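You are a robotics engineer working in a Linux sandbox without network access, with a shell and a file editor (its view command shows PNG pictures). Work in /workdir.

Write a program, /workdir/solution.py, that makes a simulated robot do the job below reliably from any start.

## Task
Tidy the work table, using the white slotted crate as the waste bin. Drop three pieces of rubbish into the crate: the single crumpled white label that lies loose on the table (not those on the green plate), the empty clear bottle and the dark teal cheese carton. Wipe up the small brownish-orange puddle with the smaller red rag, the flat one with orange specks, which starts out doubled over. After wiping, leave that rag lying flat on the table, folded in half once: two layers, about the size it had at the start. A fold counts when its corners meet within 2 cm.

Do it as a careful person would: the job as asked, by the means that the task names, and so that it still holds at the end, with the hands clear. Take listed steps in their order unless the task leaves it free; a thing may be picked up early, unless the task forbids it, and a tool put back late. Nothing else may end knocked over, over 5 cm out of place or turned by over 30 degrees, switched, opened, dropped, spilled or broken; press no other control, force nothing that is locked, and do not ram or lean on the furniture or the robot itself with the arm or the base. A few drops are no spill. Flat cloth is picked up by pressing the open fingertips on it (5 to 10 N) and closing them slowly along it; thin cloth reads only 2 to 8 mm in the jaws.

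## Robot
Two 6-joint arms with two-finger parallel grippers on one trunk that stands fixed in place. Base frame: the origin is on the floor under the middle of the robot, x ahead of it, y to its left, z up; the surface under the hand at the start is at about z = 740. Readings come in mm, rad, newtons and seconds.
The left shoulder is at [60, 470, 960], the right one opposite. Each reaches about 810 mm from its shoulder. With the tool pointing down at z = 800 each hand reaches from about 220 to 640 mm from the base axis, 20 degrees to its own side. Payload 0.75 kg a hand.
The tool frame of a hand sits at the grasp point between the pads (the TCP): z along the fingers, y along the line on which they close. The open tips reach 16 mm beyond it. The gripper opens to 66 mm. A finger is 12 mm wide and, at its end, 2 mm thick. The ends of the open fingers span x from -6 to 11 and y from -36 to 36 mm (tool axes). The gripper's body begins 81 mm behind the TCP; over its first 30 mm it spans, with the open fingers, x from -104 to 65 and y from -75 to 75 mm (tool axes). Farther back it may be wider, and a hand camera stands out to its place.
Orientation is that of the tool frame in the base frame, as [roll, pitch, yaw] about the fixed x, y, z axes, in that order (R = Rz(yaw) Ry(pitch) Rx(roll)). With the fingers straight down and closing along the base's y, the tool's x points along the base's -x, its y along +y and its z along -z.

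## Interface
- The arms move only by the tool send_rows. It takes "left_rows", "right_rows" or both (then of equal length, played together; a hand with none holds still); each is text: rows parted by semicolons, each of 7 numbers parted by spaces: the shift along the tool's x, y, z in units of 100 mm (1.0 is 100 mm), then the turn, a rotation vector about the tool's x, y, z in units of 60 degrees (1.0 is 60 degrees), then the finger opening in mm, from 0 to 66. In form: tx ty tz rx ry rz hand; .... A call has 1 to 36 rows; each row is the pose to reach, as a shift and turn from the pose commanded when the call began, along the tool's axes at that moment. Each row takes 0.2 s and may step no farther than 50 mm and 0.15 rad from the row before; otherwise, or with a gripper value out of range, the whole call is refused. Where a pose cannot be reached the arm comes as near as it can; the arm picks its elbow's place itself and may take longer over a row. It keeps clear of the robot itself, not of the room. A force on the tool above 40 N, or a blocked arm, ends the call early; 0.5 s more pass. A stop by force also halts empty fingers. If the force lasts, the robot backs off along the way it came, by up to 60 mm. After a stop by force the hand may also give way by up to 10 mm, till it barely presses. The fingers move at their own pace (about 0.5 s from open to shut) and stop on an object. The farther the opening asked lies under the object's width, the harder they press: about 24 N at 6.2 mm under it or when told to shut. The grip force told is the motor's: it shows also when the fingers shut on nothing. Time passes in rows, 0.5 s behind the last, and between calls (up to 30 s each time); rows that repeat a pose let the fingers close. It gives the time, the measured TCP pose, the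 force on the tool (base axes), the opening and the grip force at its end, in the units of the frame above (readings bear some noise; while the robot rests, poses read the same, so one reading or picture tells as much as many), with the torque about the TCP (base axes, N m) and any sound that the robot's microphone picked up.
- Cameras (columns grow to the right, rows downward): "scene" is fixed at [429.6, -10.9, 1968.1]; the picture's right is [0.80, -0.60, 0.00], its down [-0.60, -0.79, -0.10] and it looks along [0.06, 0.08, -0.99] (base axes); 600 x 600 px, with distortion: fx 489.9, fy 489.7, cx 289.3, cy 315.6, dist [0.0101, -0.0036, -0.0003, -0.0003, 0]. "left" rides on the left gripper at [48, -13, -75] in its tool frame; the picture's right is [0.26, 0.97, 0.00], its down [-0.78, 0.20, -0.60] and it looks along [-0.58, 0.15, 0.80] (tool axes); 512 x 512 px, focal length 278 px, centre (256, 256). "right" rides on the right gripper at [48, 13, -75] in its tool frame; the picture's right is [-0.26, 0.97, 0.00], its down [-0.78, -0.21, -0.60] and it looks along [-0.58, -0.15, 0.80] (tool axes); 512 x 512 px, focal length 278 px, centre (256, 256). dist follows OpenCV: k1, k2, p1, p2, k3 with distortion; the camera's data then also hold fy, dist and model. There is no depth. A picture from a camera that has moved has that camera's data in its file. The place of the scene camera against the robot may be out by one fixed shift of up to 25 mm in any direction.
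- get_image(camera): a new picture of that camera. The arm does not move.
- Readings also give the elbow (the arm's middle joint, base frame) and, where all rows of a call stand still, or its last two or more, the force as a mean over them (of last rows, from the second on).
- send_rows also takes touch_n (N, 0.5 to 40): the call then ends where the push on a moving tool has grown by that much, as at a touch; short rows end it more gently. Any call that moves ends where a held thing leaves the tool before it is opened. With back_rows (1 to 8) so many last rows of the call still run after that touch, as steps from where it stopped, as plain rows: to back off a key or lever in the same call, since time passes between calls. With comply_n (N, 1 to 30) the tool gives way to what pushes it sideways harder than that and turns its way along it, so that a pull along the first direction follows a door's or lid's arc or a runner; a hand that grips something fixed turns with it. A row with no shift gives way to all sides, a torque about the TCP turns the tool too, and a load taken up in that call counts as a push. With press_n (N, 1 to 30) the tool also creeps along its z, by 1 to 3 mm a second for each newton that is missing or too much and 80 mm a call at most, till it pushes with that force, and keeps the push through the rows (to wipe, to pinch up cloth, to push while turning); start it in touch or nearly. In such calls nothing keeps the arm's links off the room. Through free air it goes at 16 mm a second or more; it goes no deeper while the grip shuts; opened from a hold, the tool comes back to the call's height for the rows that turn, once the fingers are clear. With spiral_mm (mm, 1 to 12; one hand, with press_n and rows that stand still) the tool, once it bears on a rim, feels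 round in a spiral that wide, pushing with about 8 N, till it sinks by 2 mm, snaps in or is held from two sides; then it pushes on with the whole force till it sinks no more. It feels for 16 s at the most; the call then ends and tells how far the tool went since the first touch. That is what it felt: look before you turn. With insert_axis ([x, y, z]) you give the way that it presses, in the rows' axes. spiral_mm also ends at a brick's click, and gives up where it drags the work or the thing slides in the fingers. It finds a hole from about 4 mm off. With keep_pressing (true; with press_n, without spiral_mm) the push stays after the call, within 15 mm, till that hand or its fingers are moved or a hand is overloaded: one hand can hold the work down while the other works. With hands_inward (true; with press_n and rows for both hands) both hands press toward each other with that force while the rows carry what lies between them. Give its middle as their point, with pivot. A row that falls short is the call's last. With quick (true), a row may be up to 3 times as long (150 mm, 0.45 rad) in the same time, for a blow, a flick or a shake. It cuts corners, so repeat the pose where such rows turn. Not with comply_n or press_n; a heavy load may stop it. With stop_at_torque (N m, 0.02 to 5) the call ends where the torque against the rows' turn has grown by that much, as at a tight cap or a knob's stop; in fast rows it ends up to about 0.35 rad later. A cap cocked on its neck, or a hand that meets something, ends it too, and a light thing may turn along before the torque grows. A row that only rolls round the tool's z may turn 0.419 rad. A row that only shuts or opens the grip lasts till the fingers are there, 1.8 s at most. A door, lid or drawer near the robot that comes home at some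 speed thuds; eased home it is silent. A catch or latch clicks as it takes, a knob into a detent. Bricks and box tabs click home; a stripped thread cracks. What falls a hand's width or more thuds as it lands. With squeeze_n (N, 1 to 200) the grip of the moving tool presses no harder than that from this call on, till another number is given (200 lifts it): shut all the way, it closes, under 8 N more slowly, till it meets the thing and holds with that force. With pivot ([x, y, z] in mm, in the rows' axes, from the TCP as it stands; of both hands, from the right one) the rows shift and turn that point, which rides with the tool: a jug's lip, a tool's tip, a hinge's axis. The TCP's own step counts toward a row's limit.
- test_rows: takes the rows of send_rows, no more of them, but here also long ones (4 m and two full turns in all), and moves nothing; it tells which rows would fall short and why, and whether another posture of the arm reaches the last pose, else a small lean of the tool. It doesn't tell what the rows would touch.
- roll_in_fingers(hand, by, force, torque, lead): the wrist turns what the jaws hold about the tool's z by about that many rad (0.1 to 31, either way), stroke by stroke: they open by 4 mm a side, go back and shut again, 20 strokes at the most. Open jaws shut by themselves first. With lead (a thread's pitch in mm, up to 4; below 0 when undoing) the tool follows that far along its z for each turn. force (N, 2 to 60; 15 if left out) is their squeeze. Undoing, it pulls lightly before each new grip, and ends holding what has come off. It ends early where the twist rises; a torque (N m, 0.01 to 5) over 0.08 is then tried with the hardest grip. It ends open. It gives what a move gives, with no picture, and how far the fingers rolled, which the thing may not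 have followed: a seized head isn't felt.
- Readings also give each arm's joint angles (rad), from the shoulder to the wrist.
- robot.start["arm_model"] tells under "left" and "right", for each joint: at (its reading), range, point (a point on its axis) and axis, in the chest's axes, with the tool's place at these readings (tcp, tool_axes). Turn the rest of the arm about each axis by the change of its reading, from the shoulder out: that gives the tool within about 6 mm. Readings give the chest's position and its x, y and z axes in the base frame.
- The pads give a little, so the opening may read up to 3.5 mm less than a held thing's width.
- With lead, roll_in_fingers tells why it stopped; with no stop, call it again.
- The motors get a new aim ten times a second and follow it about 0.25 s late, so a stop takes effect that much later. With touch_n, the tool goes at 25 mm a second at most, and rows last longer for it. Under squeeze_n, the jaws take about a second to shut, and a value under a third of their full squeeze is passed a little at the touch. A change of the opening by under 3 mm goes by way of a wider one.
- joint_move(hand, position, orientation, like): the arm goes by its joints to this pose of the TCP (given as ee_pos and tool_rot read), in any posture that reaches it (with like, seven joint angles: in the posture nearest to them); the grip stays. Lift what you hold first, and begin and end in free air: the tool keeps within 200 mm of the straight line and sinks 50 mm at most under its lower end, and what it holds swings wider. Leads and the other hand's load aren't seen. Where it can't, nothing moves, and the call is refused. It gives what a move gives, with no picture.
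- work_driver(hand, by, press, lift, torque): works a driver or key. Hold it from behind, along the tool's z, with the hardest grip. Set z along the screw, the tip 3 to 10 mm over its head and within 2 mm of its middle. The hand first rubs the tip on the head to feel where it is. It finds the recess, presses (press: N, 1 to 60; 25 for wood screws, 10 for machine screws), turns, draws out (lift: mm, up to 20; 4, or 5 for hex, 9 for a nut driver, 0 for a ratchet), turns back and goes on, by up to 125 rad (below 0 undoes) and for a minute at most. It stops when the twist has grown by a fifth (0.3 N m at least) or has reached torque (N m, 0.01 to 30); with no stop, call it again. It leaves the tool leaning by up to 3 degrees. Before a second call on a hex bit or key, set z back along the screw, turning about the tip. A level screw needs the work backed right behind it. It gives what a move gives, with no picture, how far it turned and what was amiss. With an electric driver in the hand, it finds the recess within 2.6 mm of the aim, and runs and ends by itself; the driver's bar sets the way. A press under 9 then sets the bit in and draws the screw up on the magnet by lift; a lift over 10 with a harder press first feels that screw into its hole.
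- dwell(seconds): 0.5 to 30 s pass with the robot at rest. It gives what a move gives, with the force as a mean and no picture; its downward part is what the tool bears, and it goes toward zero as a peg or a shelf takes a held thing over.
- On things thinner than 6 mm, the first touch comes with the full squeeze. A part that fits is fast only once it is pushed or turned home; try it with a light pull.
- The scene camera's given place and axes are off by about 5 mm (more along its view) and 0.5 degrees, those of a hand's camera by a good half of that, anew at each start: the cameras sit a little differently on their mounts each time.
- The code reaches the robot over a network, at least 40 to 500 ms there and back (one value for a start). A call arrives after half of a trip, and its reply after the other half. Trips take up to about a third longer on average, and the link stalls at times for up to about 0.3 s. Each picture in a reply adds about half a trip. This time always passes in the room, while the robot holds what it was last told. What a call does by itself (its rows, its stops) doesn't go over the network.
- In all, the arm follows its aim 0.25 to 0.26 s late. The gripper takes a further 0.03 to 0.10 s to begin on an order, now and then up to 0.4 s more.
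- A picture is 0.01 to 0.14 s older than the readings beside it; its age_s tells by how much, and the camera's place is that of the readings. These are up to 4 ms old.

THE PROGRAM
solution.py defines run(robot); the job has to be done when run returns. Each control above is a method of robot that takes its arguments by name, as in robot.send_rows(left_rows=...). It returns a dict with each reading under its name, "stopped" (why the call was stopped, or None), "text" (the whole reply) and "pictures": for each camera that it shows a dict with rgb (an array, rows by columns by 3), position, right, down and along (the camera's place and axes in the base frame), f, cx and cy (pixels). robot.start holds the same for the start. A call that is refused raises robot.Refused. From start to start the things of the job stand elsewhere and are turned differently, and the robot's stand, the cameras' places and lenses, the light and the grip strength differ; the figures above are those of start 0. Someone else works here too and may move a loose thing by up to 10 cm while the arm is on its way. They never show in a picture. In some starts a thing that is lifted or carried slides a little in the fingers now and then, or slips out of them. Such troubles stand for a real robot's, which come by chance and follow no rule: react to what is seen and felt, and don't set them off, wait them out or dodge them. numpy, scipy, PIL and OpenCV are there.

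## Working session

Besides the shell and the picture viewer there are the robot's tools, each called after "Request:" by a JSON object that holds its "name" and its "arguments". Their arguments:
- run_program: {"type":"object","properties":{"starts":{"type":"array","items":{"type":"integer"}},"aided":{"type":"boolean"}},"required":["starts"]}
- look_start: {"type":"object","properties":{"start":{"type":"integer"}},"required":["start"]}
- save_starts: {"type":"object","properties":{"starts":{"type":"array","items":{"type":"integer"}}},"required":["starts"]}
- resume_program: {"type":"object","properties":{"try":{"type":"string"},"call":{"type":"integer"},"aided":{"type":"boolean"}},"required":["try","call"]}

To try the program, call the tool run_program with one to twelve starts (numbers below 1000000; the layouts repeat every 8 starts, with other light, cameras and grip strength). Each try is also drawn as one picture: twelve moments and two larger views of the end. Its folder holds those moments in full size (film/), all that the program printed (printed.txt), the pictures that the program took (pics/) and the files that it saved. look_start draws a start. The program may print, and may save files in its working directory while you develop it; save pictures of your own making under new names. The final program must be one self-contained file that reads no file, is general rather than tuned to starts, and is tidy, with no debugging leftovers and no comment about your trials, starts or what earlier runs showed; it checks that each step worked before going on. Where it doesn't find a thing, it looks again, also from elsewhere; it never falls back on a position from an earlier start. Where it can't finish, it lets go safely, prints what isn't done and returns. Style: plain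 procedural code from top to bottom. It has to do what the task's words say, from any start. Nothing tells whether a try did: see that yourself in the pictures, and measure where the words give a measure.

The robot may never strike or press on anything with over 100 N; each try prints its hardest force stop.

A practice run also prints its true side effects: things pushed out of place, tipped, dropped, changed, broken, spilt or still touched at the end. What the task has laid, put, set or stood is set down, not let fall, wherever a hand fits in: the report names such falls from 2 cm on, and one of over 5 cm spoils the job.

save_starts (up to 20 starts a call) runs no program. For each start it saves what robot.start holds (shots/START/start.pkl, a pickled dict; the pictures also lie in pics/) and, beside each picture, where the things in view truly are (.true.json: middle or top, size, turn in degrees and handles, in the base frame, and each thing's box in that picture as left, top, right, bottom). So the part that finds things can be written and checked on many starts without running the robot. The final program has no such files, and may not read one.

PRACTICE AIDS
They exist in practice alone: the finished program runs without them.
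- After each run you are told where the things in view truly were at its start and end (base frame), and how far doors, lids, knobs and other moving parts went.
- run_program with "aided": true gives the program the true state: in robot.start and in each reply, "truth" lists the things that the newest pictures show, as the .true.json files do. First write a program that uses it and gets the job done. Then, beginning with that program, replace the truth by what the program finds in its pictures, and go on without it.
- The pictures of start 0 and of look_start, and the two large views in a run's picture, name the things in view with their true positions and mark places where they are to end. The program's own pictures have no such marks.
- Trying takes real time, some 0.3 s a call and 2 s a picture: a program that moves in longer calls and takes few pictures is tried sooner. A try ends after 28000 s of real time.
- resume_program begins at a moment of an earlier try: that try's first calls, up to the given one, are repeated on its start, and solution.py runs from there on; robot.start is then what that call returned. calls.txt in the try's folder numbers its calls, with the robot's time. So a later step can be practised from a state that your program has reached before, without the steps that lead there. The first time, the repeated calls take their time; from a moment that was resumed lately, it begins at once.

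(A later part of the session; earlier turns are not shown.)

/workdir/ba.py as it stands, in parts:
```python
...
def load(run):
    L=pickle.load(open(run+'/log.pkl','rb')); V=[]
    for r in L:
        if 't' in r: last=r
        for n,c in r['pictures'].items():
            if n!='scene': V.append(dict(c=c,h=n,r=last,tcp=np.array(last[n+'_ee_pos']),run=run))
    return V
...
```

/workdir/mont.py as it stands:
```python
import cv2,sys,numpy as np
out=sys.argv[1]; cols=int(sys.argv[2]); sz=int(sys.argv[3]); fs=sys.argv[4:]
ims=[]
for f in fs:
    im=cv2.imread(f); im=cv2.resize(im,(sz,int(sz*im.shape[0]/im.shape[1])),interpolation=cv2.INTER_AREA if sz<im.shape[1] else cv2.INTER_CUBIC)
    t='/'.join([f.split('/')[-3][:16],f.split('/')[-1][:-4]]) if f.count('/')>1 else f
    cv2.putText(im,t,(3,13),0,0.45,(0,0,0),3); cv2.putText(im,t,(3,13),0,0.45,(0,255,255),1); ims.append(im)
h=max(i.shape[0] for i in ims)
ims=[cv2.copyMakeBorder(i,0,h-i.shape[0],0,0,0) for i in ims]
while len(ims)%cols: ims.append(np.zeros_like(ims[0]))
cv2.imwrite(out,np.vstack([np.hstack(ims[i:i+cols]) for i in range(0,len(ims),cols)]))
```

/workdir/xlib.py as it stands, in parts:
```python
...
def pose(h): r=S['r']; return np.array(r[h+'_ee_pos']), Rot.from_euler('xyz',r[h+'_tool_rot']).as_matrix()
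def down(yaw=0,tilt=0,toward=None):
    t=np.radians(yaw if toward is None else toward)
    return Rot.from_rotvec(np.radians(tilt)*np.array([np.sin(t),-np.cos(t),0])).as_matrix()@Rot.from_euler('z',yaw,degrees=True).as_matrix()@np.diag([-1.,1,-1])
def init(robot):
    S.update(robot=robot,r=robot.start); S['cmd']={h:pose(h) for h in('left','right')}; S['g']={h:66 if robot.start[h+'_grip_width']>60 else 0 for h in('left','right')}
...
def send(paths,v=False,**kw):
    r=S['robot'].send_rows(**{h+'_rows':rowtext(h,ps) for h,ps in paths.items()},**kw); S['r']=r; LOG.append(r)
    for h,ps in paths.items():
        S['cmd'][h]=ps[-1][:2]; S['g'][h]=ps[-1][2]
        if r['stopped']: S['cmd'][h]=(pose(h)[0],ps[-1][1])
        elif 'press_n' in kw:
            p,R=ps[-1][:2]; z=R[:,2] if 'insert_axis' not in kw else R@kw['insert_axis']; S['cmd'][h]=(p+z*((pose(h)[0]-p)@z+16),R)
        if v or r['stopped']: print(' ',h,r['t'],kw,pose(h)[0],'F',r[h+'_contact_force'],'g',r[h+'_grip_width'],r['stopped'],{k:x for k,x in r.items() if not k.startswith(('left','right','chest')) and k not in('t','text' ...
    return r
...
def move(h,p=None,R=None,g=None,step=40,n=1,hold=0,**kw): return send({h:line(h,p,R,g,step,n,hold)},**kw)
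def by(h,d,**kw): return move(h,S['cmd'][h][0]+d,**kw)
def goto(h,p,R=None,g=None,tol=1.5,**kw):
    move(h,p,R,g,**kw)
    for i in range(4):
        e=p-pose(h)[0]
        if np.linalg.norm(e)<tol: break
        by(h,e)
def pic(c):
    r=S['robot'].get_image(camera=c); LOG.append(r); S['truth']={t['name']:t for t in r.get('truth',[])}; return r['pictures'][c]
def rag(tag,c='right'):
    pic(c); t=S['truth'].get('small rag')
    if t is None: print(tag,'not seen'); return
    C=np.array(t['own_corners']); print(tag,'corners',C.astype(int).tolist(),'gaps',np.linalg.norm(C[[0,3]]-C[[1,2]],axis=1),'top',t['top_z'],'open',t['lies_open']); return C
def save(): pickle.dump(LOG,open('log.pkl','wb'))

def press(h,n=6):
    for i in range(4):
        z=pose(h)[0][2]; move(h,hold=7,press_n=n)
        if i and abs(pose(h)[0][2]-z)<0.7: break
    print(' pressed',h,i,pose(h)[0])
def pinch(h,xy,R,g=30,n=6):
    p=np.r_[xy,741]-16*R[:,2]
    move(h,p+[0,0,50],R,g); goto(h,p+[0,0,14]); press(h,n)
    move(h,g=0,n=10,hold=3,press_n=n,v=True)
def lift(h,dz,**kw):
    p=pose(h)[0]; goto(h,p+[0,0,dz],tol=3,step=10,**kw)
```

View /workdir/v/a.png

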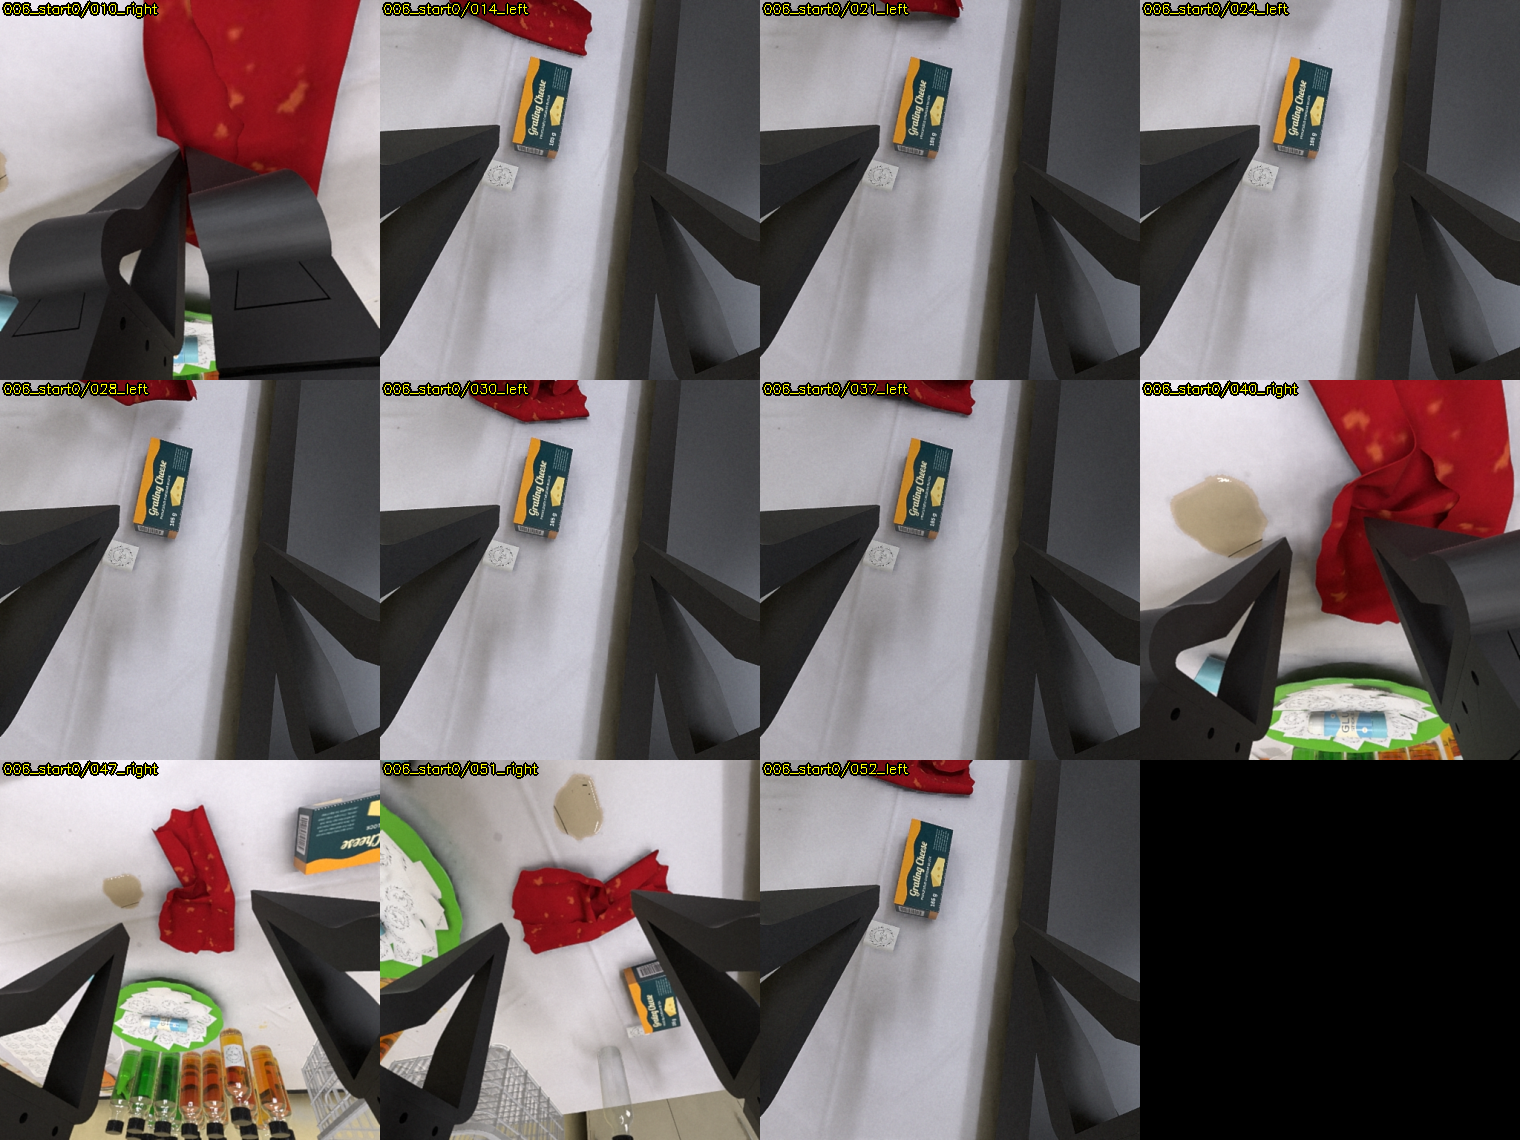

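```bash
cd /workdir
cat >> xlib.py <<'E'
U=np.array([0.982,-0.191,0]); N=np.array([-0.191,-0.982,0])
def at(a,n): return (np.array([279,32,0])+a*U+n*N)[:2]
def which(robot):
    k={}
    k.update(KEYS)
    p=robot.start['pictures']['scene']['position']
    return min(k,key=lambda i:np.linalg.norm(p-k[i]))
def touch(h,xy,R,g=30,n=6):
    p=np.r_[xy,741]-16*R[:,2]
    move(h,p+[0,0,50],R,g); goto(h,p+[0,0,14]); press(h,n)
def unload(h):
    p=pose(h)[0]; move(h,np.r_[p[:2],S['cmd'][h][0][2]])
E
python3 -c "
import pickle
print('KEYS=',{i:pickle.load(open(f'shots/{i}/start.pkl','rb'))['pictures']['scene']['position'].tolist() for i in range(16)})" >> xlib.py
cat > x.py <<'E'
def run(robot):
    init(robot); h='right'; k=which(robot)
    if k==0:
        touch(h,at(172,52),down(-14),50,3)
        for g in(40,30,20): move(h,g=g,n=5,hold=1,press_n=3); rag(f'g{g}')
    if k==8:
        touch(h,at(178,38),down(76),20,3); move(h,g=0,n=8,hold=3,press_n=3,v=True); rag('pinched'); lift(h,8); rag('lift')
        goto(h,pose(h)[0]-10*U+28*N,step=5); rag('moved'); move(h,g=25,n=5); rag('open')
    if k==3:
        touch(h,at(182,36),down(-14),24,3); move(h,g=0,n=8,hold=3,press_n=3,v=True); rag('pinched'); lift(h,8); rag('lift')
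        goto(h,pose(h)[0]-10*U+28*N,step=5); rag('moved'); move(h,g=25,n=5); rag('open')
    lift(h,30); move(h,[350,-40,850],down(0),66); rag('after')
E
cat xlib.py x.py > solution.py
```

```text
(no output)
```

Request:
{"name": "run_program", "arguments": {"starts": [0,8,3], "aided": true}}

```text
start 0: the program ran to its end; ended at 23 s after 18 calls; force stops 0; side effects: wiping rag was laid on the spill, not wiped over it; picture: runs/007_start0/film.png
truly, at the start (base frame, mm): crumpled label middle [360.0, 200.0, 742.0], its own corners [[342.0, 220.0, 740.0], [338.0, 184.0, 742.0], [378.0, 180.0, 742.0], [382.0, 216.0, 740.0]], 100% lying open; slotted crate middle [785.0, 331.0, 812.0], turned -6.0 degrees; empty bottle middle [432.0, 248.0, 817.0], turned -44.0 degrees; cheese carton middle [320.0, 100.0, 757.0], turned -90.0 degrees; small rag middle [380.0, -20.0, 742.0], its own corners [[278.0, -24.0, 740.0], [300.0, -20.0, 743.0], [465.0, -64.0, 744.0], [446.0, -92.0, 740.0]], 69% lying open; white work table top [588.0, -83.0, 740.0], turned -90.0 degrees; bottle cap middle [432.0, 248.0, 888.0], turned -44.0 degrees; paper label middle [542.0, -141.0, 751.0], its own corners [[557.0, -165.0, 745.0], [565.0, -126.0, 748.0], [528.0, -119.0, 762.0], [518.0, -157.0, 753.0]], 100% lying open; paper label middle [526.0, -175.0, 750.0], its own corners [[505.0, -192.0, 756.0], [510.0, -152.0, 756.0], [548.0, -157.0, 746.0], [543.0, -197.0, 745.0]], 100% lying open; paper label middle [540.0, -151.0, 751.0], its own corners [[516.0, -141.0, 761.0], [552.0, -126.0, 752.0], [566.0, -162.0, 746.0], [528.0, -177.0, 749.0]], 100% lying open; glue cap middle [461.0, -271.0, 753.0], turned -56.0 degrees; paper label middle [537.0,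 -206.0, 748.0], its own corners [[516.0, -188.0, 753.0], [520.0, -228.0, 753.0], [559.0, -223.0, 746.0], [554.0, -184.0, 743.0]], 100% lying open; paper label middle [581.0, -115.0, 750.0], its own corners [[608.0, -107.0, 750.0], [573.0, -89.0, 759.0], [554.0, -123.0, 751.0], [589.0, -141.0, 743.0]], 100% lying open; bottle cap middle [690.0, -64.0, 888.0], turned -94.0 degrees; paper label middle [585.0, -125.0, 749.0], its own corners [[605.0, -106.0, 751.0], [604.0, -145.0, 744.0], [564.0, -144.0, 746.0], [566.0, -105.0, 754.0]], 100% lying open; paper label middle [554.0, -193.0, 745.0], its own corners [[566.0, -219.0, 744.0], [529.0, -205.0, 750.0], [543.0, -167.0, 746.0], [580.0, -182.0, 743.0]], 100% lying open
truly, at the end (base frame, mm): crumpled label middle [360.0, 200.0, 742.0], its own corners [[342.0, 220.0, 740.0], [338.0, 184.0, 742.0], [378.0, 180.0, 742.0], [382.0, 216.0, 740.0]], 100% lying open; slotted crate middle [785.0, 331.0, 812.0], turned -6.0 degrees; empty bottle middle [432.0, 248.0, 817.0], turned -44.0 degrees; cheese carton middle [320.0, 100.0, 757.0], turned -90.0 degrees; small rag middle [379.0, -30.0, 742.0], its own corners [[277.0, -33.0, 740.0], [298.0, -29.0, 742.0], [462.0, -77.0, 749.0], [443.0, -101.0, 741.0]], 67% lying open; white work table top [588.0, -83.0, 740.0], turned -90.0 degrees; paper label middle [542.0, -141.0, 751.0], its own corners [[557.0, -165.0, 745.0], [565.0, -126.0, 748.0], [528.0, -119.0, 762.0], [518.0, -157.0, 753.0]], 100% lying open; paper label middle [540.0, -151.0, 751.0], its own corners [[516.0, -141.0, 761.0], [552.0, -126.0, 752.0], [566.0, -162.0, 746.0], [528.0, -177.0, 749.0]], 100% lying open; paper label middle [526.0, -175.0, 750.0], its own corners [[505.0, -192.0, 756.0], [510.0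, -152.0, 756.0], [548.0, -157.0, 746.0], [543.0, -197.0, 745.0]], 100% lying open; paper label middle [581.0, -115.0, 750.0], its own corners [[608.0, -107.0, 750.0], [573.0, -89.0, 759.0], [554.0, -123.0, 751.0], [589.0, -141.0, 743.0]], 100% lying open; bottle cap middle [432.0, 248.0, 888.0], turned -44.0 degrees; paper label middle [565.0, -163.0, 745.0], its own corners [[575.0, -189.0, 744.0], [591.0, -152.0, 744.0], [554.0, -137.0, 749.0], [539.0, -174.0, 748.0]], 100% lying open; paper label middle [585.0, -125.0, 749.0], its own corners [[605.0, -106.0, 751.0], [604.0, -145.0, 744.0], [564.0, -144.0, 746.0], [566.0, -105.0, 754.0]], 100% lying open; paper label middle [537.0, -206.0, 748.0], its own corners [[516.0, -188.0, 753.0], [520.0, -228.0, 753.0], [559.0, -223.0, 746.0], [554.0, -184.0, 743.0]], 100% lying open; paper label middle [567.0, -169.0, 746.0], its own corners [[545.0, -187.0, 746.0], [585.0, -191.0, 744.0], [589.0, -151.0, 745.0], [549.0, -148.0, 749.0]], 100% lying open; glue cap middle [461.0, -271.0, 753.0], turned -56.0 degrees
 pressed right 1 [439.7 -49.8 758.6]
g40 corners [[280, -24, 740], [302, -20, 743], [467, -62, 752], [447, -87, 741]] gaps [22.6 33.9] top 752.0 open 0.67
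g30 corners [[279, -28, 740], [301, -24, 742], [465, -59, 765], [445, -83, 741]] gaps [22.4 39.4] top 765.0 open 0.62
g20 corners [[279, -34, 740], [300, -29, 742], [462, -56, 771], [442, -79, 741]] gaps [21.7 42.8] top 771.0 open 0.58
after corners [[277, -33, 740], [298, -29, 742], [462, -77, 749], [443, -101, 741]] gaps [21.5 31.6] top 751.0 open 0.67

start 8: the program ran to its end; ended at 32 s after 26 calls; force stops 0; side effects: wiping rag was laid on the spill, not wiped over it; picture: runs/007_start8/film.png
truly, at the start (base frame, mm): crumpled label middle [360.0, 200.0, 742.0], its own corners [[342.0, 220.0, 740.0], [338.0, 183.0, 742.0], [378.0, 180.0, 742.0], [382.0, 216.0, 740.0]], 100% lying open; slotted crate middle [785.0, 331.0, 812.0], turned -6.0 degrees; empty bottle middle [432.0, 248.0, 817.0], turned -44.0 degrees; cheese carton middle [320.0, 100.0, 757.0], turned -90.0 degrees; small rag middle [380.0, -20.0, 742.0], its own corners [[278.0, -24.0, 740.0], [300.0, -20.0, 743.0], [465.0, -64.0, 744.0], [446.0, -92.0, 740.0]], 69% lying open; white work table top [587.0, -84.0, 740.0], turned -90.0 degrees; bottle cap middle [432.0, 248.0, 888.0], turned -44.0 degrees; paper label middle [542.0, -142.0, 751.0], its own corners [[557.0, -165.0, 745.0], [565.0, -126.0, 748.0], [528.0, -120.0, 762.0], [518.0, -157.0, 753.0]], 100% lying open; paper label middle [526.0, -175.0, 750.0], its own corners [[505.0, -192.0, 756.0], [510.0, -153.0, 756.0], [548.0, -157.0, 746.0], [543.0, -197.0, 745.0]], 100% lying open; paper label middle [540.0, -152.0, 751.0], its own corners [[516.0, -141.0, 761.0], [552.0, -126.0, 752.0], [566.0, -163.0, 746.0], [528.0, -177.0, 749.0]], 100% lying open; glue cap middle [461.0, -271.0, 753.0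], turned -57.0 degrees; paper label middle [537.0, -206.0, 748.0], its own corners [[516.0, -188.0, 753.0], [520.0, -228.0, 753.0], [559.0, -224.0, 746.0], [554.0, -184.0, 743.0]], 100% lying open; paper label middle [581.0, -115.0, 750.0], its own corners [[608.0, -107.0, 750.0], [573.0, -89.0, 759.0], [554.0, -123.0, 751.0], [589.0, -141.0, 743.0]], 100% lying open; bottle cap middle [690.0, -64.0, 888.0], turned -94.0 degrees; paper label middle [565.0, -163.0, 745.0], its own corners [[575.0, -189.0, 744.0], [591.0, -152.0, 744.0], [554.0, -137.0, 749.0], [539.0, -174.0, 748.0]], 100% lying open; paper label middle [585.0, -125.0, 749.0], its own corners [[605.0, -106.0, 751.0], [604.0, -145.0, 744.0], [564.0, -144.0, 746.0], [566.0, -105.0, 754.0]], 100% lying open
truly, at the end (base frame, mm): crumpled label middle [360.0, 200.0, 742.0], its own corners [[342.0, 220.0, 740.0], [338.0, 183.0, 742.0], [378.0, 180.0, 742.0], [382.0, 216.0, 740.0]], 100% lying open; slotted crate middle [785.0, 331.0, 812.0], turned -6.0 degrees; empty bottle middle [432.0, 248.0, 817.0], turned -44.0 degrees; cheese carton middle [320.0, 100.0, 757.0], turned -90.0 degrees; small rag middle [372.0, -40.0, 743.0], its own corners [[270.0, -30.0, 740.0], [292.0, -30.0, 743.0], [445.0, -94.0, 745.0], [428.0, -117.0, 746.0]], 67% lying open; white work table top [587.0, -84.0, 740.0], turned -90.0 degrees; bottle cap middle [432.0, 248.0, 888.0], turned -44.0 degrees; paper label middle [542.0, -142.0, 751.0], its own corners [[557.0, -165.0, 745.0], [565.0, -126.0, 748.0], [528.0, -120.0, 762.0], [518.0, -157.0, 753.0]], 100% lying open; paper label middle [540.0, -152.0, 751.0], its own corners [[516.0, -141.0, 761.0], [552.0, -126.0, 752.0], [566.0, -163.0, 746.0], [528.0, -177.0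, 749.0]], 100% lying open; paper label middle [526.0, -175.0, 750.0], its own corners [[505.0, -192.0, 756.0], [510.0, -153.0, 756.0], [548.0, -157.0, 746.0], [543.0, -197.0, 745.0]], 100% lying open; paper label middle [581.0, -115.0, 750.0], its own corners [[608.0, -107.0, 750.0], [573.0, -89.0, 759.0], [554.0, -123.0, 751.0], [589.0, -141.0, 743.0]], 100% lying open; paper label middle [565.0, -163.0, 745.0], its own corners [[575.0, -189.0, 744.0], [591.0, -152.0, 744.0], [554.0, -137.0, 749.0], [539.0, -174.0, 748.0]], 100% lying open; paper label middle [537.0, -206.0, 748.0], its own corners [[516.0, -188.0, 753.0], [520.0, -228.0, 753.0], [559.0, -224.0, 746.0], [554.0, -184.0, 743.0]], 100% lying open; paper label middle [585.0, -125.0, 749.0], its own corners [[605.0, -106.0, 751.0], [604.0, -145.0, 744.0], [564.0, -144.0, 746.0], [566.0, -105.0, 754.0]], 100% lying open; glue cap middle [461.0, -271.0, 753.0], turned -57.0 degrees; paper label middle [567.0, -169.0, 746.0], its own corners [[545.0, -187.0, 746.0], [585.0, -191.0, 744.0], [589.0, -151.0, 745.0], [549.0, -148.0, 749.0]], 100% lying open
 pressed right 1 [447.  -38.7 758.6]
  right 12.2 {'press_n': 3} [447.3 -38.1 758.3] F [7.7, 9.9, 9.0] g 2.0 None {}
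pinched corners [[287, -27, 740], [308, -23, 743], [460, -61, 745], [453, -84, 756]] gaps [21.6 26.4] top 763.0 open 0.61
lift corners [[286, -24, 740], [308, -20, 743], [457, -64, 748], [451, -85, 755]] gaps [22.6 22.9] top 764.0 open 0.61
moved corners [[271, -30, 740], [292, -30, 743], [436, -89, 753], [427, -108, 761]] gaps [21.2 22.5] top 764.0 open 0.61
open corners [[270, -30, 740], [292, -30, 743], [445, -94, 745], [428, -117, 746]] gaps [22.2 28.6] top 756.0 open 0.67
after corners [[270, -30, 740], [292, -30, 743], [445, -94, 745], [428, -117, 746]] gaps [22.2 28.6] top 756.0 open 0.67

start 3: the program ran to its end; ended at 32 s after 26 calls; force stops 0; side effects: wiping rag was laid on the spill, not wiped over it; picture: runs/007_start3/film.png
truly, at the start (base frame, mm): crumpled label middle [360.0, 200.0, 742.0], its own corners [[342.0, 220.0, 740.0], [338.0, 184.0, 742.0], [378.0, 180.0, 742.0], [382.0, 216.0, 740.0]], 100% lying open; slotted crate middle [751.0, 328.0, 812.0], turned -99.0 degrees; empty bottle middle [443.0, 228.0, 817.0], turned -32.0 degrees; cheese carton middle [320.0, 100.0, 757.0], turned -90.0 degrees; small rag middle [380.0, -20.0, 742.0], its own corners [[278.0, -24.0, 740.0], [300.0, -20.0, 743.0], [465.0, -64.0, 744.0], [446.0, -92.0, 740.0]], 69% lying open; white work table top [588.0, -83.0, 740.0], turned -90.0 degrees; bottle cap middle [443.0, 228.0, 888.0], turned -32.0 degrees; paper label middle [526.0, -175.0, 750.0], its own corners [[505.0, -192.0, 756.0], [510.0, -152.0, 756.0], [548.0, -157.0, 746.0], [543.0, -197.0, 745.0]], 100% lying open; paper label middle [542.0, -141.0, 751.0], its own corners [[557.0, -165.0, 745.0], [565.0, -126.0, 748.0], [528.0, -119.0, 762.0], [518.0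, -157.0, 753.0]], 100% lying open; paper label middle [540.0, -151.0, 751.0], its own corners [[516.0, -141.0, 761.0], [552.0, -126.0, 752.0], [566.0, -162.0, 746.0], [528.0, -177.0, 749.0]], 100% lying open; glue cap middle [461.0, -271.0, 753.0], turned -56.0 degrees; paper label middle [537.0, -206.0, 748.0], its own corners [[516.0, -188.0, 753.0], [520.0, -228.0, 753.0], [559.0, -223.0, 746.0], [554.0, -184.0, 743.0]], 100% lying open; paper label middle [581.0, -115.0, 750.0], its own corners [[608.0, -107.0, 750.0], [573.0, -89.0, 759.0], [554.0, -123.0, 751.0], [589.0, -141.0, 743.0]], 100% lying open; paper label middle [565.0, -163.0, 745.0], its own corners [[575.0, -189.0, 744.0], [591.0, -152.0, 744.0], [554.0, -137.0, 749.0], [539.0, -174.0, 748.0]], 100% lying open; paper label middle [554.0, -193.0, 745.0], its own corners [[566.0, -219.0, 744.0], [529.0, -205.0, 750.0], [543.0, -167.0, 746.0], [580.0, -182.0, 743.0]], 100% lying open; paper label middle [545.0, -218.0, 748.0], its own corners [[521.0, -204.0, 751.0], [531.0, -242.0, 753.0], [569.0, -233.0, 746.0], [559.0, -194.0, 745.0]], 100% lying open
truly, at the end (base frame, mm): crumpled label middle [360.0, 200.0, 742.0], its own corners [[342.0, 220.0, 740.0], [338.0, 184.0, 742.0], [378.0, 180.0, 742.0], [382.0, 216.0, 740.0]], 100% lying open; slotted crate middle [751.0, 328.0, 812.0], turned -99.0 degrees; empty bottle middle [443.0, 228.0, 817.0], turned -32.0 degrees; cheese carton middle [320.0, 100.0, 757.0], turned -90.0 degrees; small rag middle [368.0, -43.0, 742.0], its own corners [[265.0, -36.0, 740.0], [289.0, -39.0, 743.0], [451.0, -91.0, 746.0], [425.0, -120.0, 740.0]], 68% lying open; white work table top [588.0, -83.0, 740.0], turned -90.0 degrees; paper label middle [542.0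, -141.0, 751.0], its own corners [[557.0, -165.0, 745.0], [565.0, -126.0, 748.0], [528.0, -119.0, 762.0], [518.0, -157.0, 753.0]], 100% lying open; paper label middle [540.0, -151.0, 751.0], its own corners [[516.0, -141.0, 761.0], [552.0, -126.0, 752.0], [566.0, -162.0, 746.0], [528.0, -177.0, 749.0]], 100% lying open; paper label middle [526.0, -175.0, 750.0], its own corners [[505.0, -192.0, 756.0], [510.0, -152.0, 756.0], [548.0, -157.0, 746.0], [543.0, -197.0, 745.0]], 100% lying open; paper label middle [581.0, -115.0, 750.0], its own corners [[608.0, -107.0, 750.0], [573.0, -89.0, 759.0], [554.0, -123.0, 751.0], [589.0, -141.0, 743.0]], 100% lying open; paper label middle [565.0, -163.0, 745.0], its own corners [[575.0, -189.0, 744.0], [591.0, -152.0, 744.0], [554.0, -137.0, 749.0], [539.0, -174.0, 748.0]], 100% lying open; paper label middle [585.0, -125.0, 749.0], its own corners [[605.0, -106.0, 751.0], [604.0, -145.0, 744.0], [564.0, -144.0, 746.0], [566.0, -105.0, 754.0]], 100% lying open; paper label middle [537.0, -206.0, 748.0], its own corners [[516.0, -188.0, 753.0], [520.0, -228.0, 753.0], [559.0, -223.0, 746.0], [554.0, -184.0, 743.0]], 100% lying open; paper label middle [567.0, -169.0, 746.0], its own corners [[545.0, -187.0, 746.0], [585.0, -191.0, 744.0], [589.0, -151.0, 745.0], [549.0, -148.0, 749.0]], 100% lying open; glue cap middle [461.0, -271.0, 753.0], turned -56.0 degrees; paper label middle [554.0, -193.0, 745.0], its own corners [[566.0, -219.0, 744.0], [529.0, -205.0, 750.0], [543.0, -167.0, 746.0], [580.0, -182.0, 743.0]], 100% lying open
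 pressed right 1 [453.9 -35.3 761.1]
  right 15.3 {'press_n': 3} [454.2 -34.3 760.8] F [-3.8, -2.4, 6.9] g 1.7 None {}
pinched corners [[281, -23, 740], [303, -20, 743], [460, -53, 747], [449, -90, 741]] gaps [22.4 39.1] top 759.0 open 0.65
lift corners [[280, -23, 740], [305, -22, 743], [457, -54, 743], [447, -93, 740]] gaps [25.2 40.4] top 754.0 open 0.67
moved corners [[265, -36, 740], [292, -42, 743], [446, -78, 745], [425, -120, 740]] gaps [27.8 47.2] top 759.0 open 0.68
open corners [[265, -36, 740], [289, -39, 743], [451, -91, 746], [425, -120, 740]] gaps [24.4 39.4] top 751.0 open 0.68
after corners [[265, -36, 740], [289, -39, 743], [451, -91, 746], [425, -120, 740]] gaps [24.4 39.4] top 751.0 open 0.68
```

```bash
cd /workdir; cat > last.sh <<'E'
# usage: last.sh cols size [glob]  -> montage of the newest run's pictures
n=$(ls runs | tail -1 | cut -c1-3); python3 mont.py v/a.png $1 $2 $(ls runs/${n}_*/pics/${3:-*}.png | grep -v '/000_')
E
sh last.sh 5 310
```

```text
(no output)
```

View /workdir/v/a.png

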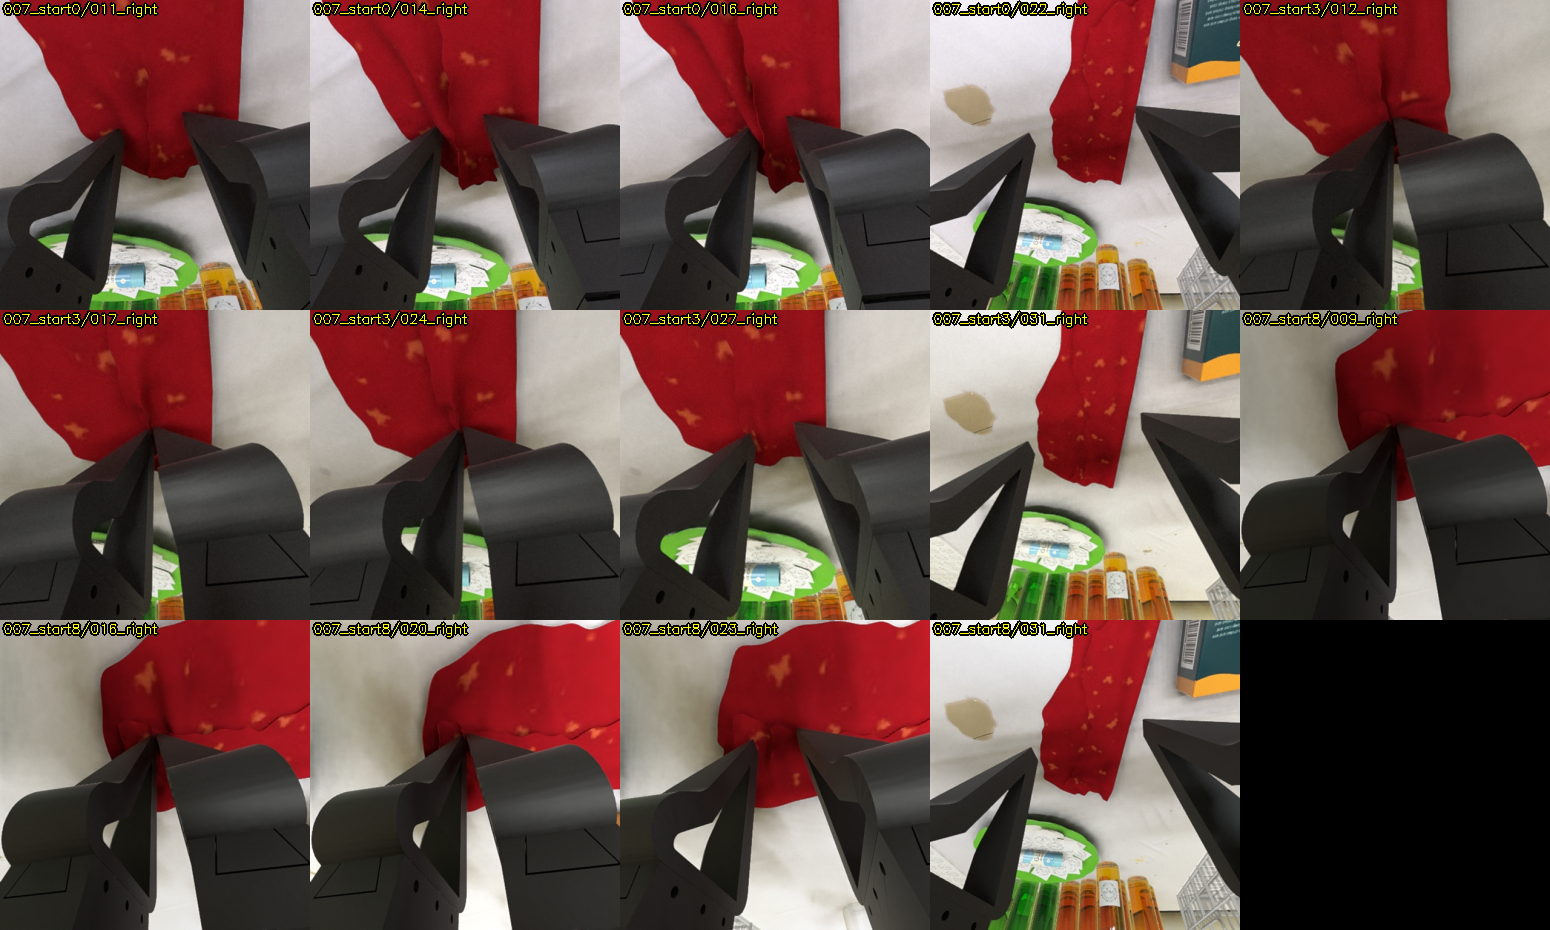

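```bash
cd /workdir
cat > x.py <<'E'
def u2(a): return np.array([np.cos(np.radians(a)),np.sin(np.radians(a))])
def ang(v): return np.degrees(np.arctan2(v[1],v[0]))
def drop(T,z,k):
    h='left'; c=np.array(T['slotted crate']['centre'][:2]); d=c-[60,470]; a=ang(d); L=np.linalg.norm(d)
    p=c-u2(a)*max(0,L-690)+u2(a+90)*k
    q=pose(h)[0]; move(h,[q[0],q[1],1070],step=25); print(' lifted',S['r']['left_grip_width'])
    move(h,np.r_[p,1070],down(a,35),step=30); move(h,np.r_[p,z],step=25,v=True); move(h,g=66,hold=2); move(h,np.r_[p,1050]); move(h,[330,300,1050],down())
def rubbish(T,k):
    h='left'; l=np.array(T['crumpled label']['centre'][:2]); b=np.array(T['empty bottle']['centre'][:2]); a=ang(b-l)
    R,g={0:(down(a,35),56),8:(down(a,35),26),3:(down(a-180,20,a),56),11:(down(a-180,20,a),26)}[k]
    p=np.r_[l,741]-16*R[:,2]
    move(h,np.r_[p[:2]-40*u2(a),1000],R,g); move(h,np.r_[p[:2]-40*u2(a),830]); move(h,p+[0,0,40]); goto(h,p+[0,0,16]); pic(h)
    for i in range(3): move(h,hold=7,press_n=6,insert_axis=list(R.T@[0,0,-1]))
    move(h,g=0,n=10,hold=3,press_n=6,insert_axis=list(R.T@[0,0,-1]),v=True); by(h,[0,0,70],step=15); pic(h); by(h,np.r_[-30*u2(a),20])
    drop(T,900,0)
    move(h,np.r_[b,960],down(0),66); goto(h,np.r_[b,915]); pic(h); goto(h,np.r_[b,886],step=10); move(h,g=0,n=3,hold=3,v=True); drop(T,940,40)
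    c=np.array(T['cheese carton']['centre'][:2]); move(h,np.r_[c,900],down(-90+1.4),66); goto(h,np.r_[c,803]); pic(h); goto(h,np.r_[c,764],step=8); move(h,g=0,n=2,hold=3,v=True); drop(T,900,-40)
    move(h,[300,300,1000],down())
def frame(C):
    A=np.array([[9.7,55.2],[187.7,89.9]]); t=ang(C[3,:2]-C[0,:2])+ang(A[1]-A[0]); u=u2(t); n=u2(t-90)
    o=(C[0,:2]+C[3,:2])/2-A.mean(0)@np.array([u,n]); return o,u,n,t
def run(robot):
    init(robot); k=which(robot); move('right',[300,-300,1000],down()); pic('scene'); T=S['truth']
    rubbish(T,k); h='right'
    n0={0:45,8:45,3:72,11:72}[k]
    touch(h,at(125,n0),down(79),50,4); z=S['cmd'][h][0]
    by(h,[-55,-165+n0,0],step=6,press_n=4); rag('w1'); by(h,[-15,-50,0],step=6,press_n=4); rag('w2')
    p=S['cmd'][h][0]; move(h,[340,-170,p[2]],down(0),n=20,press_n=4); rag('rot')
    p=S['cmd'][h][0]; move(h,[375-n0,-10,p[2]],step=6,press_n=4); rag('back'); unload(h); lift(h,40)
    move(h,[290,-60,880],down(0),66); C=rag('placed'); o,u,n,t=frame(C); print(t)
    move(h,[300,-200,900],down(t))
    g='left'; R=down(t+180,38,t); p=np.r_[o+100*u+82*n,741]-16*R[:,2]
    move(g,p+[0,40,120],R,0); move(g,p+[0,0,50]); goto(g,p+[0,0,18])
    for i in range(3): move(g,hold=7,press_n=5,insert_axis=list(R.T@[0,0,-1]),v=i==2)
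    rag('pinned',g)
    pinch(h,o+178*u+35*n,down(t),24,3); rag('pinched'); lift(h,4 if k in(0,3) else 10); p=pose(h)[0]
    goto(h,p+np.r_[-5*u+18*n,0],down(t-5),step=4); rag('half')
    goto(h,p+np.r_[-10*u+36*n,0],down(t-10),step=4); rag('pulled'); rag('pulled',g)
    move(h,g=24,n=5); rag('open'); lift(h,40); rag('up'); move(h,[300,-200,900],down(0),66)
    by(g,[0,0,70],step=10); move(g,[300,300,1000],down()); move(h,[290,-20,860],down(0),66); rag('end')
    save()
E
sed -i "s/else R@kw\['insert_axis'\]/else R@np.array(kw['insert_axis'])/" xlib.py; cat xlib.py x.py > solution.py
```

```text
(no output)
```

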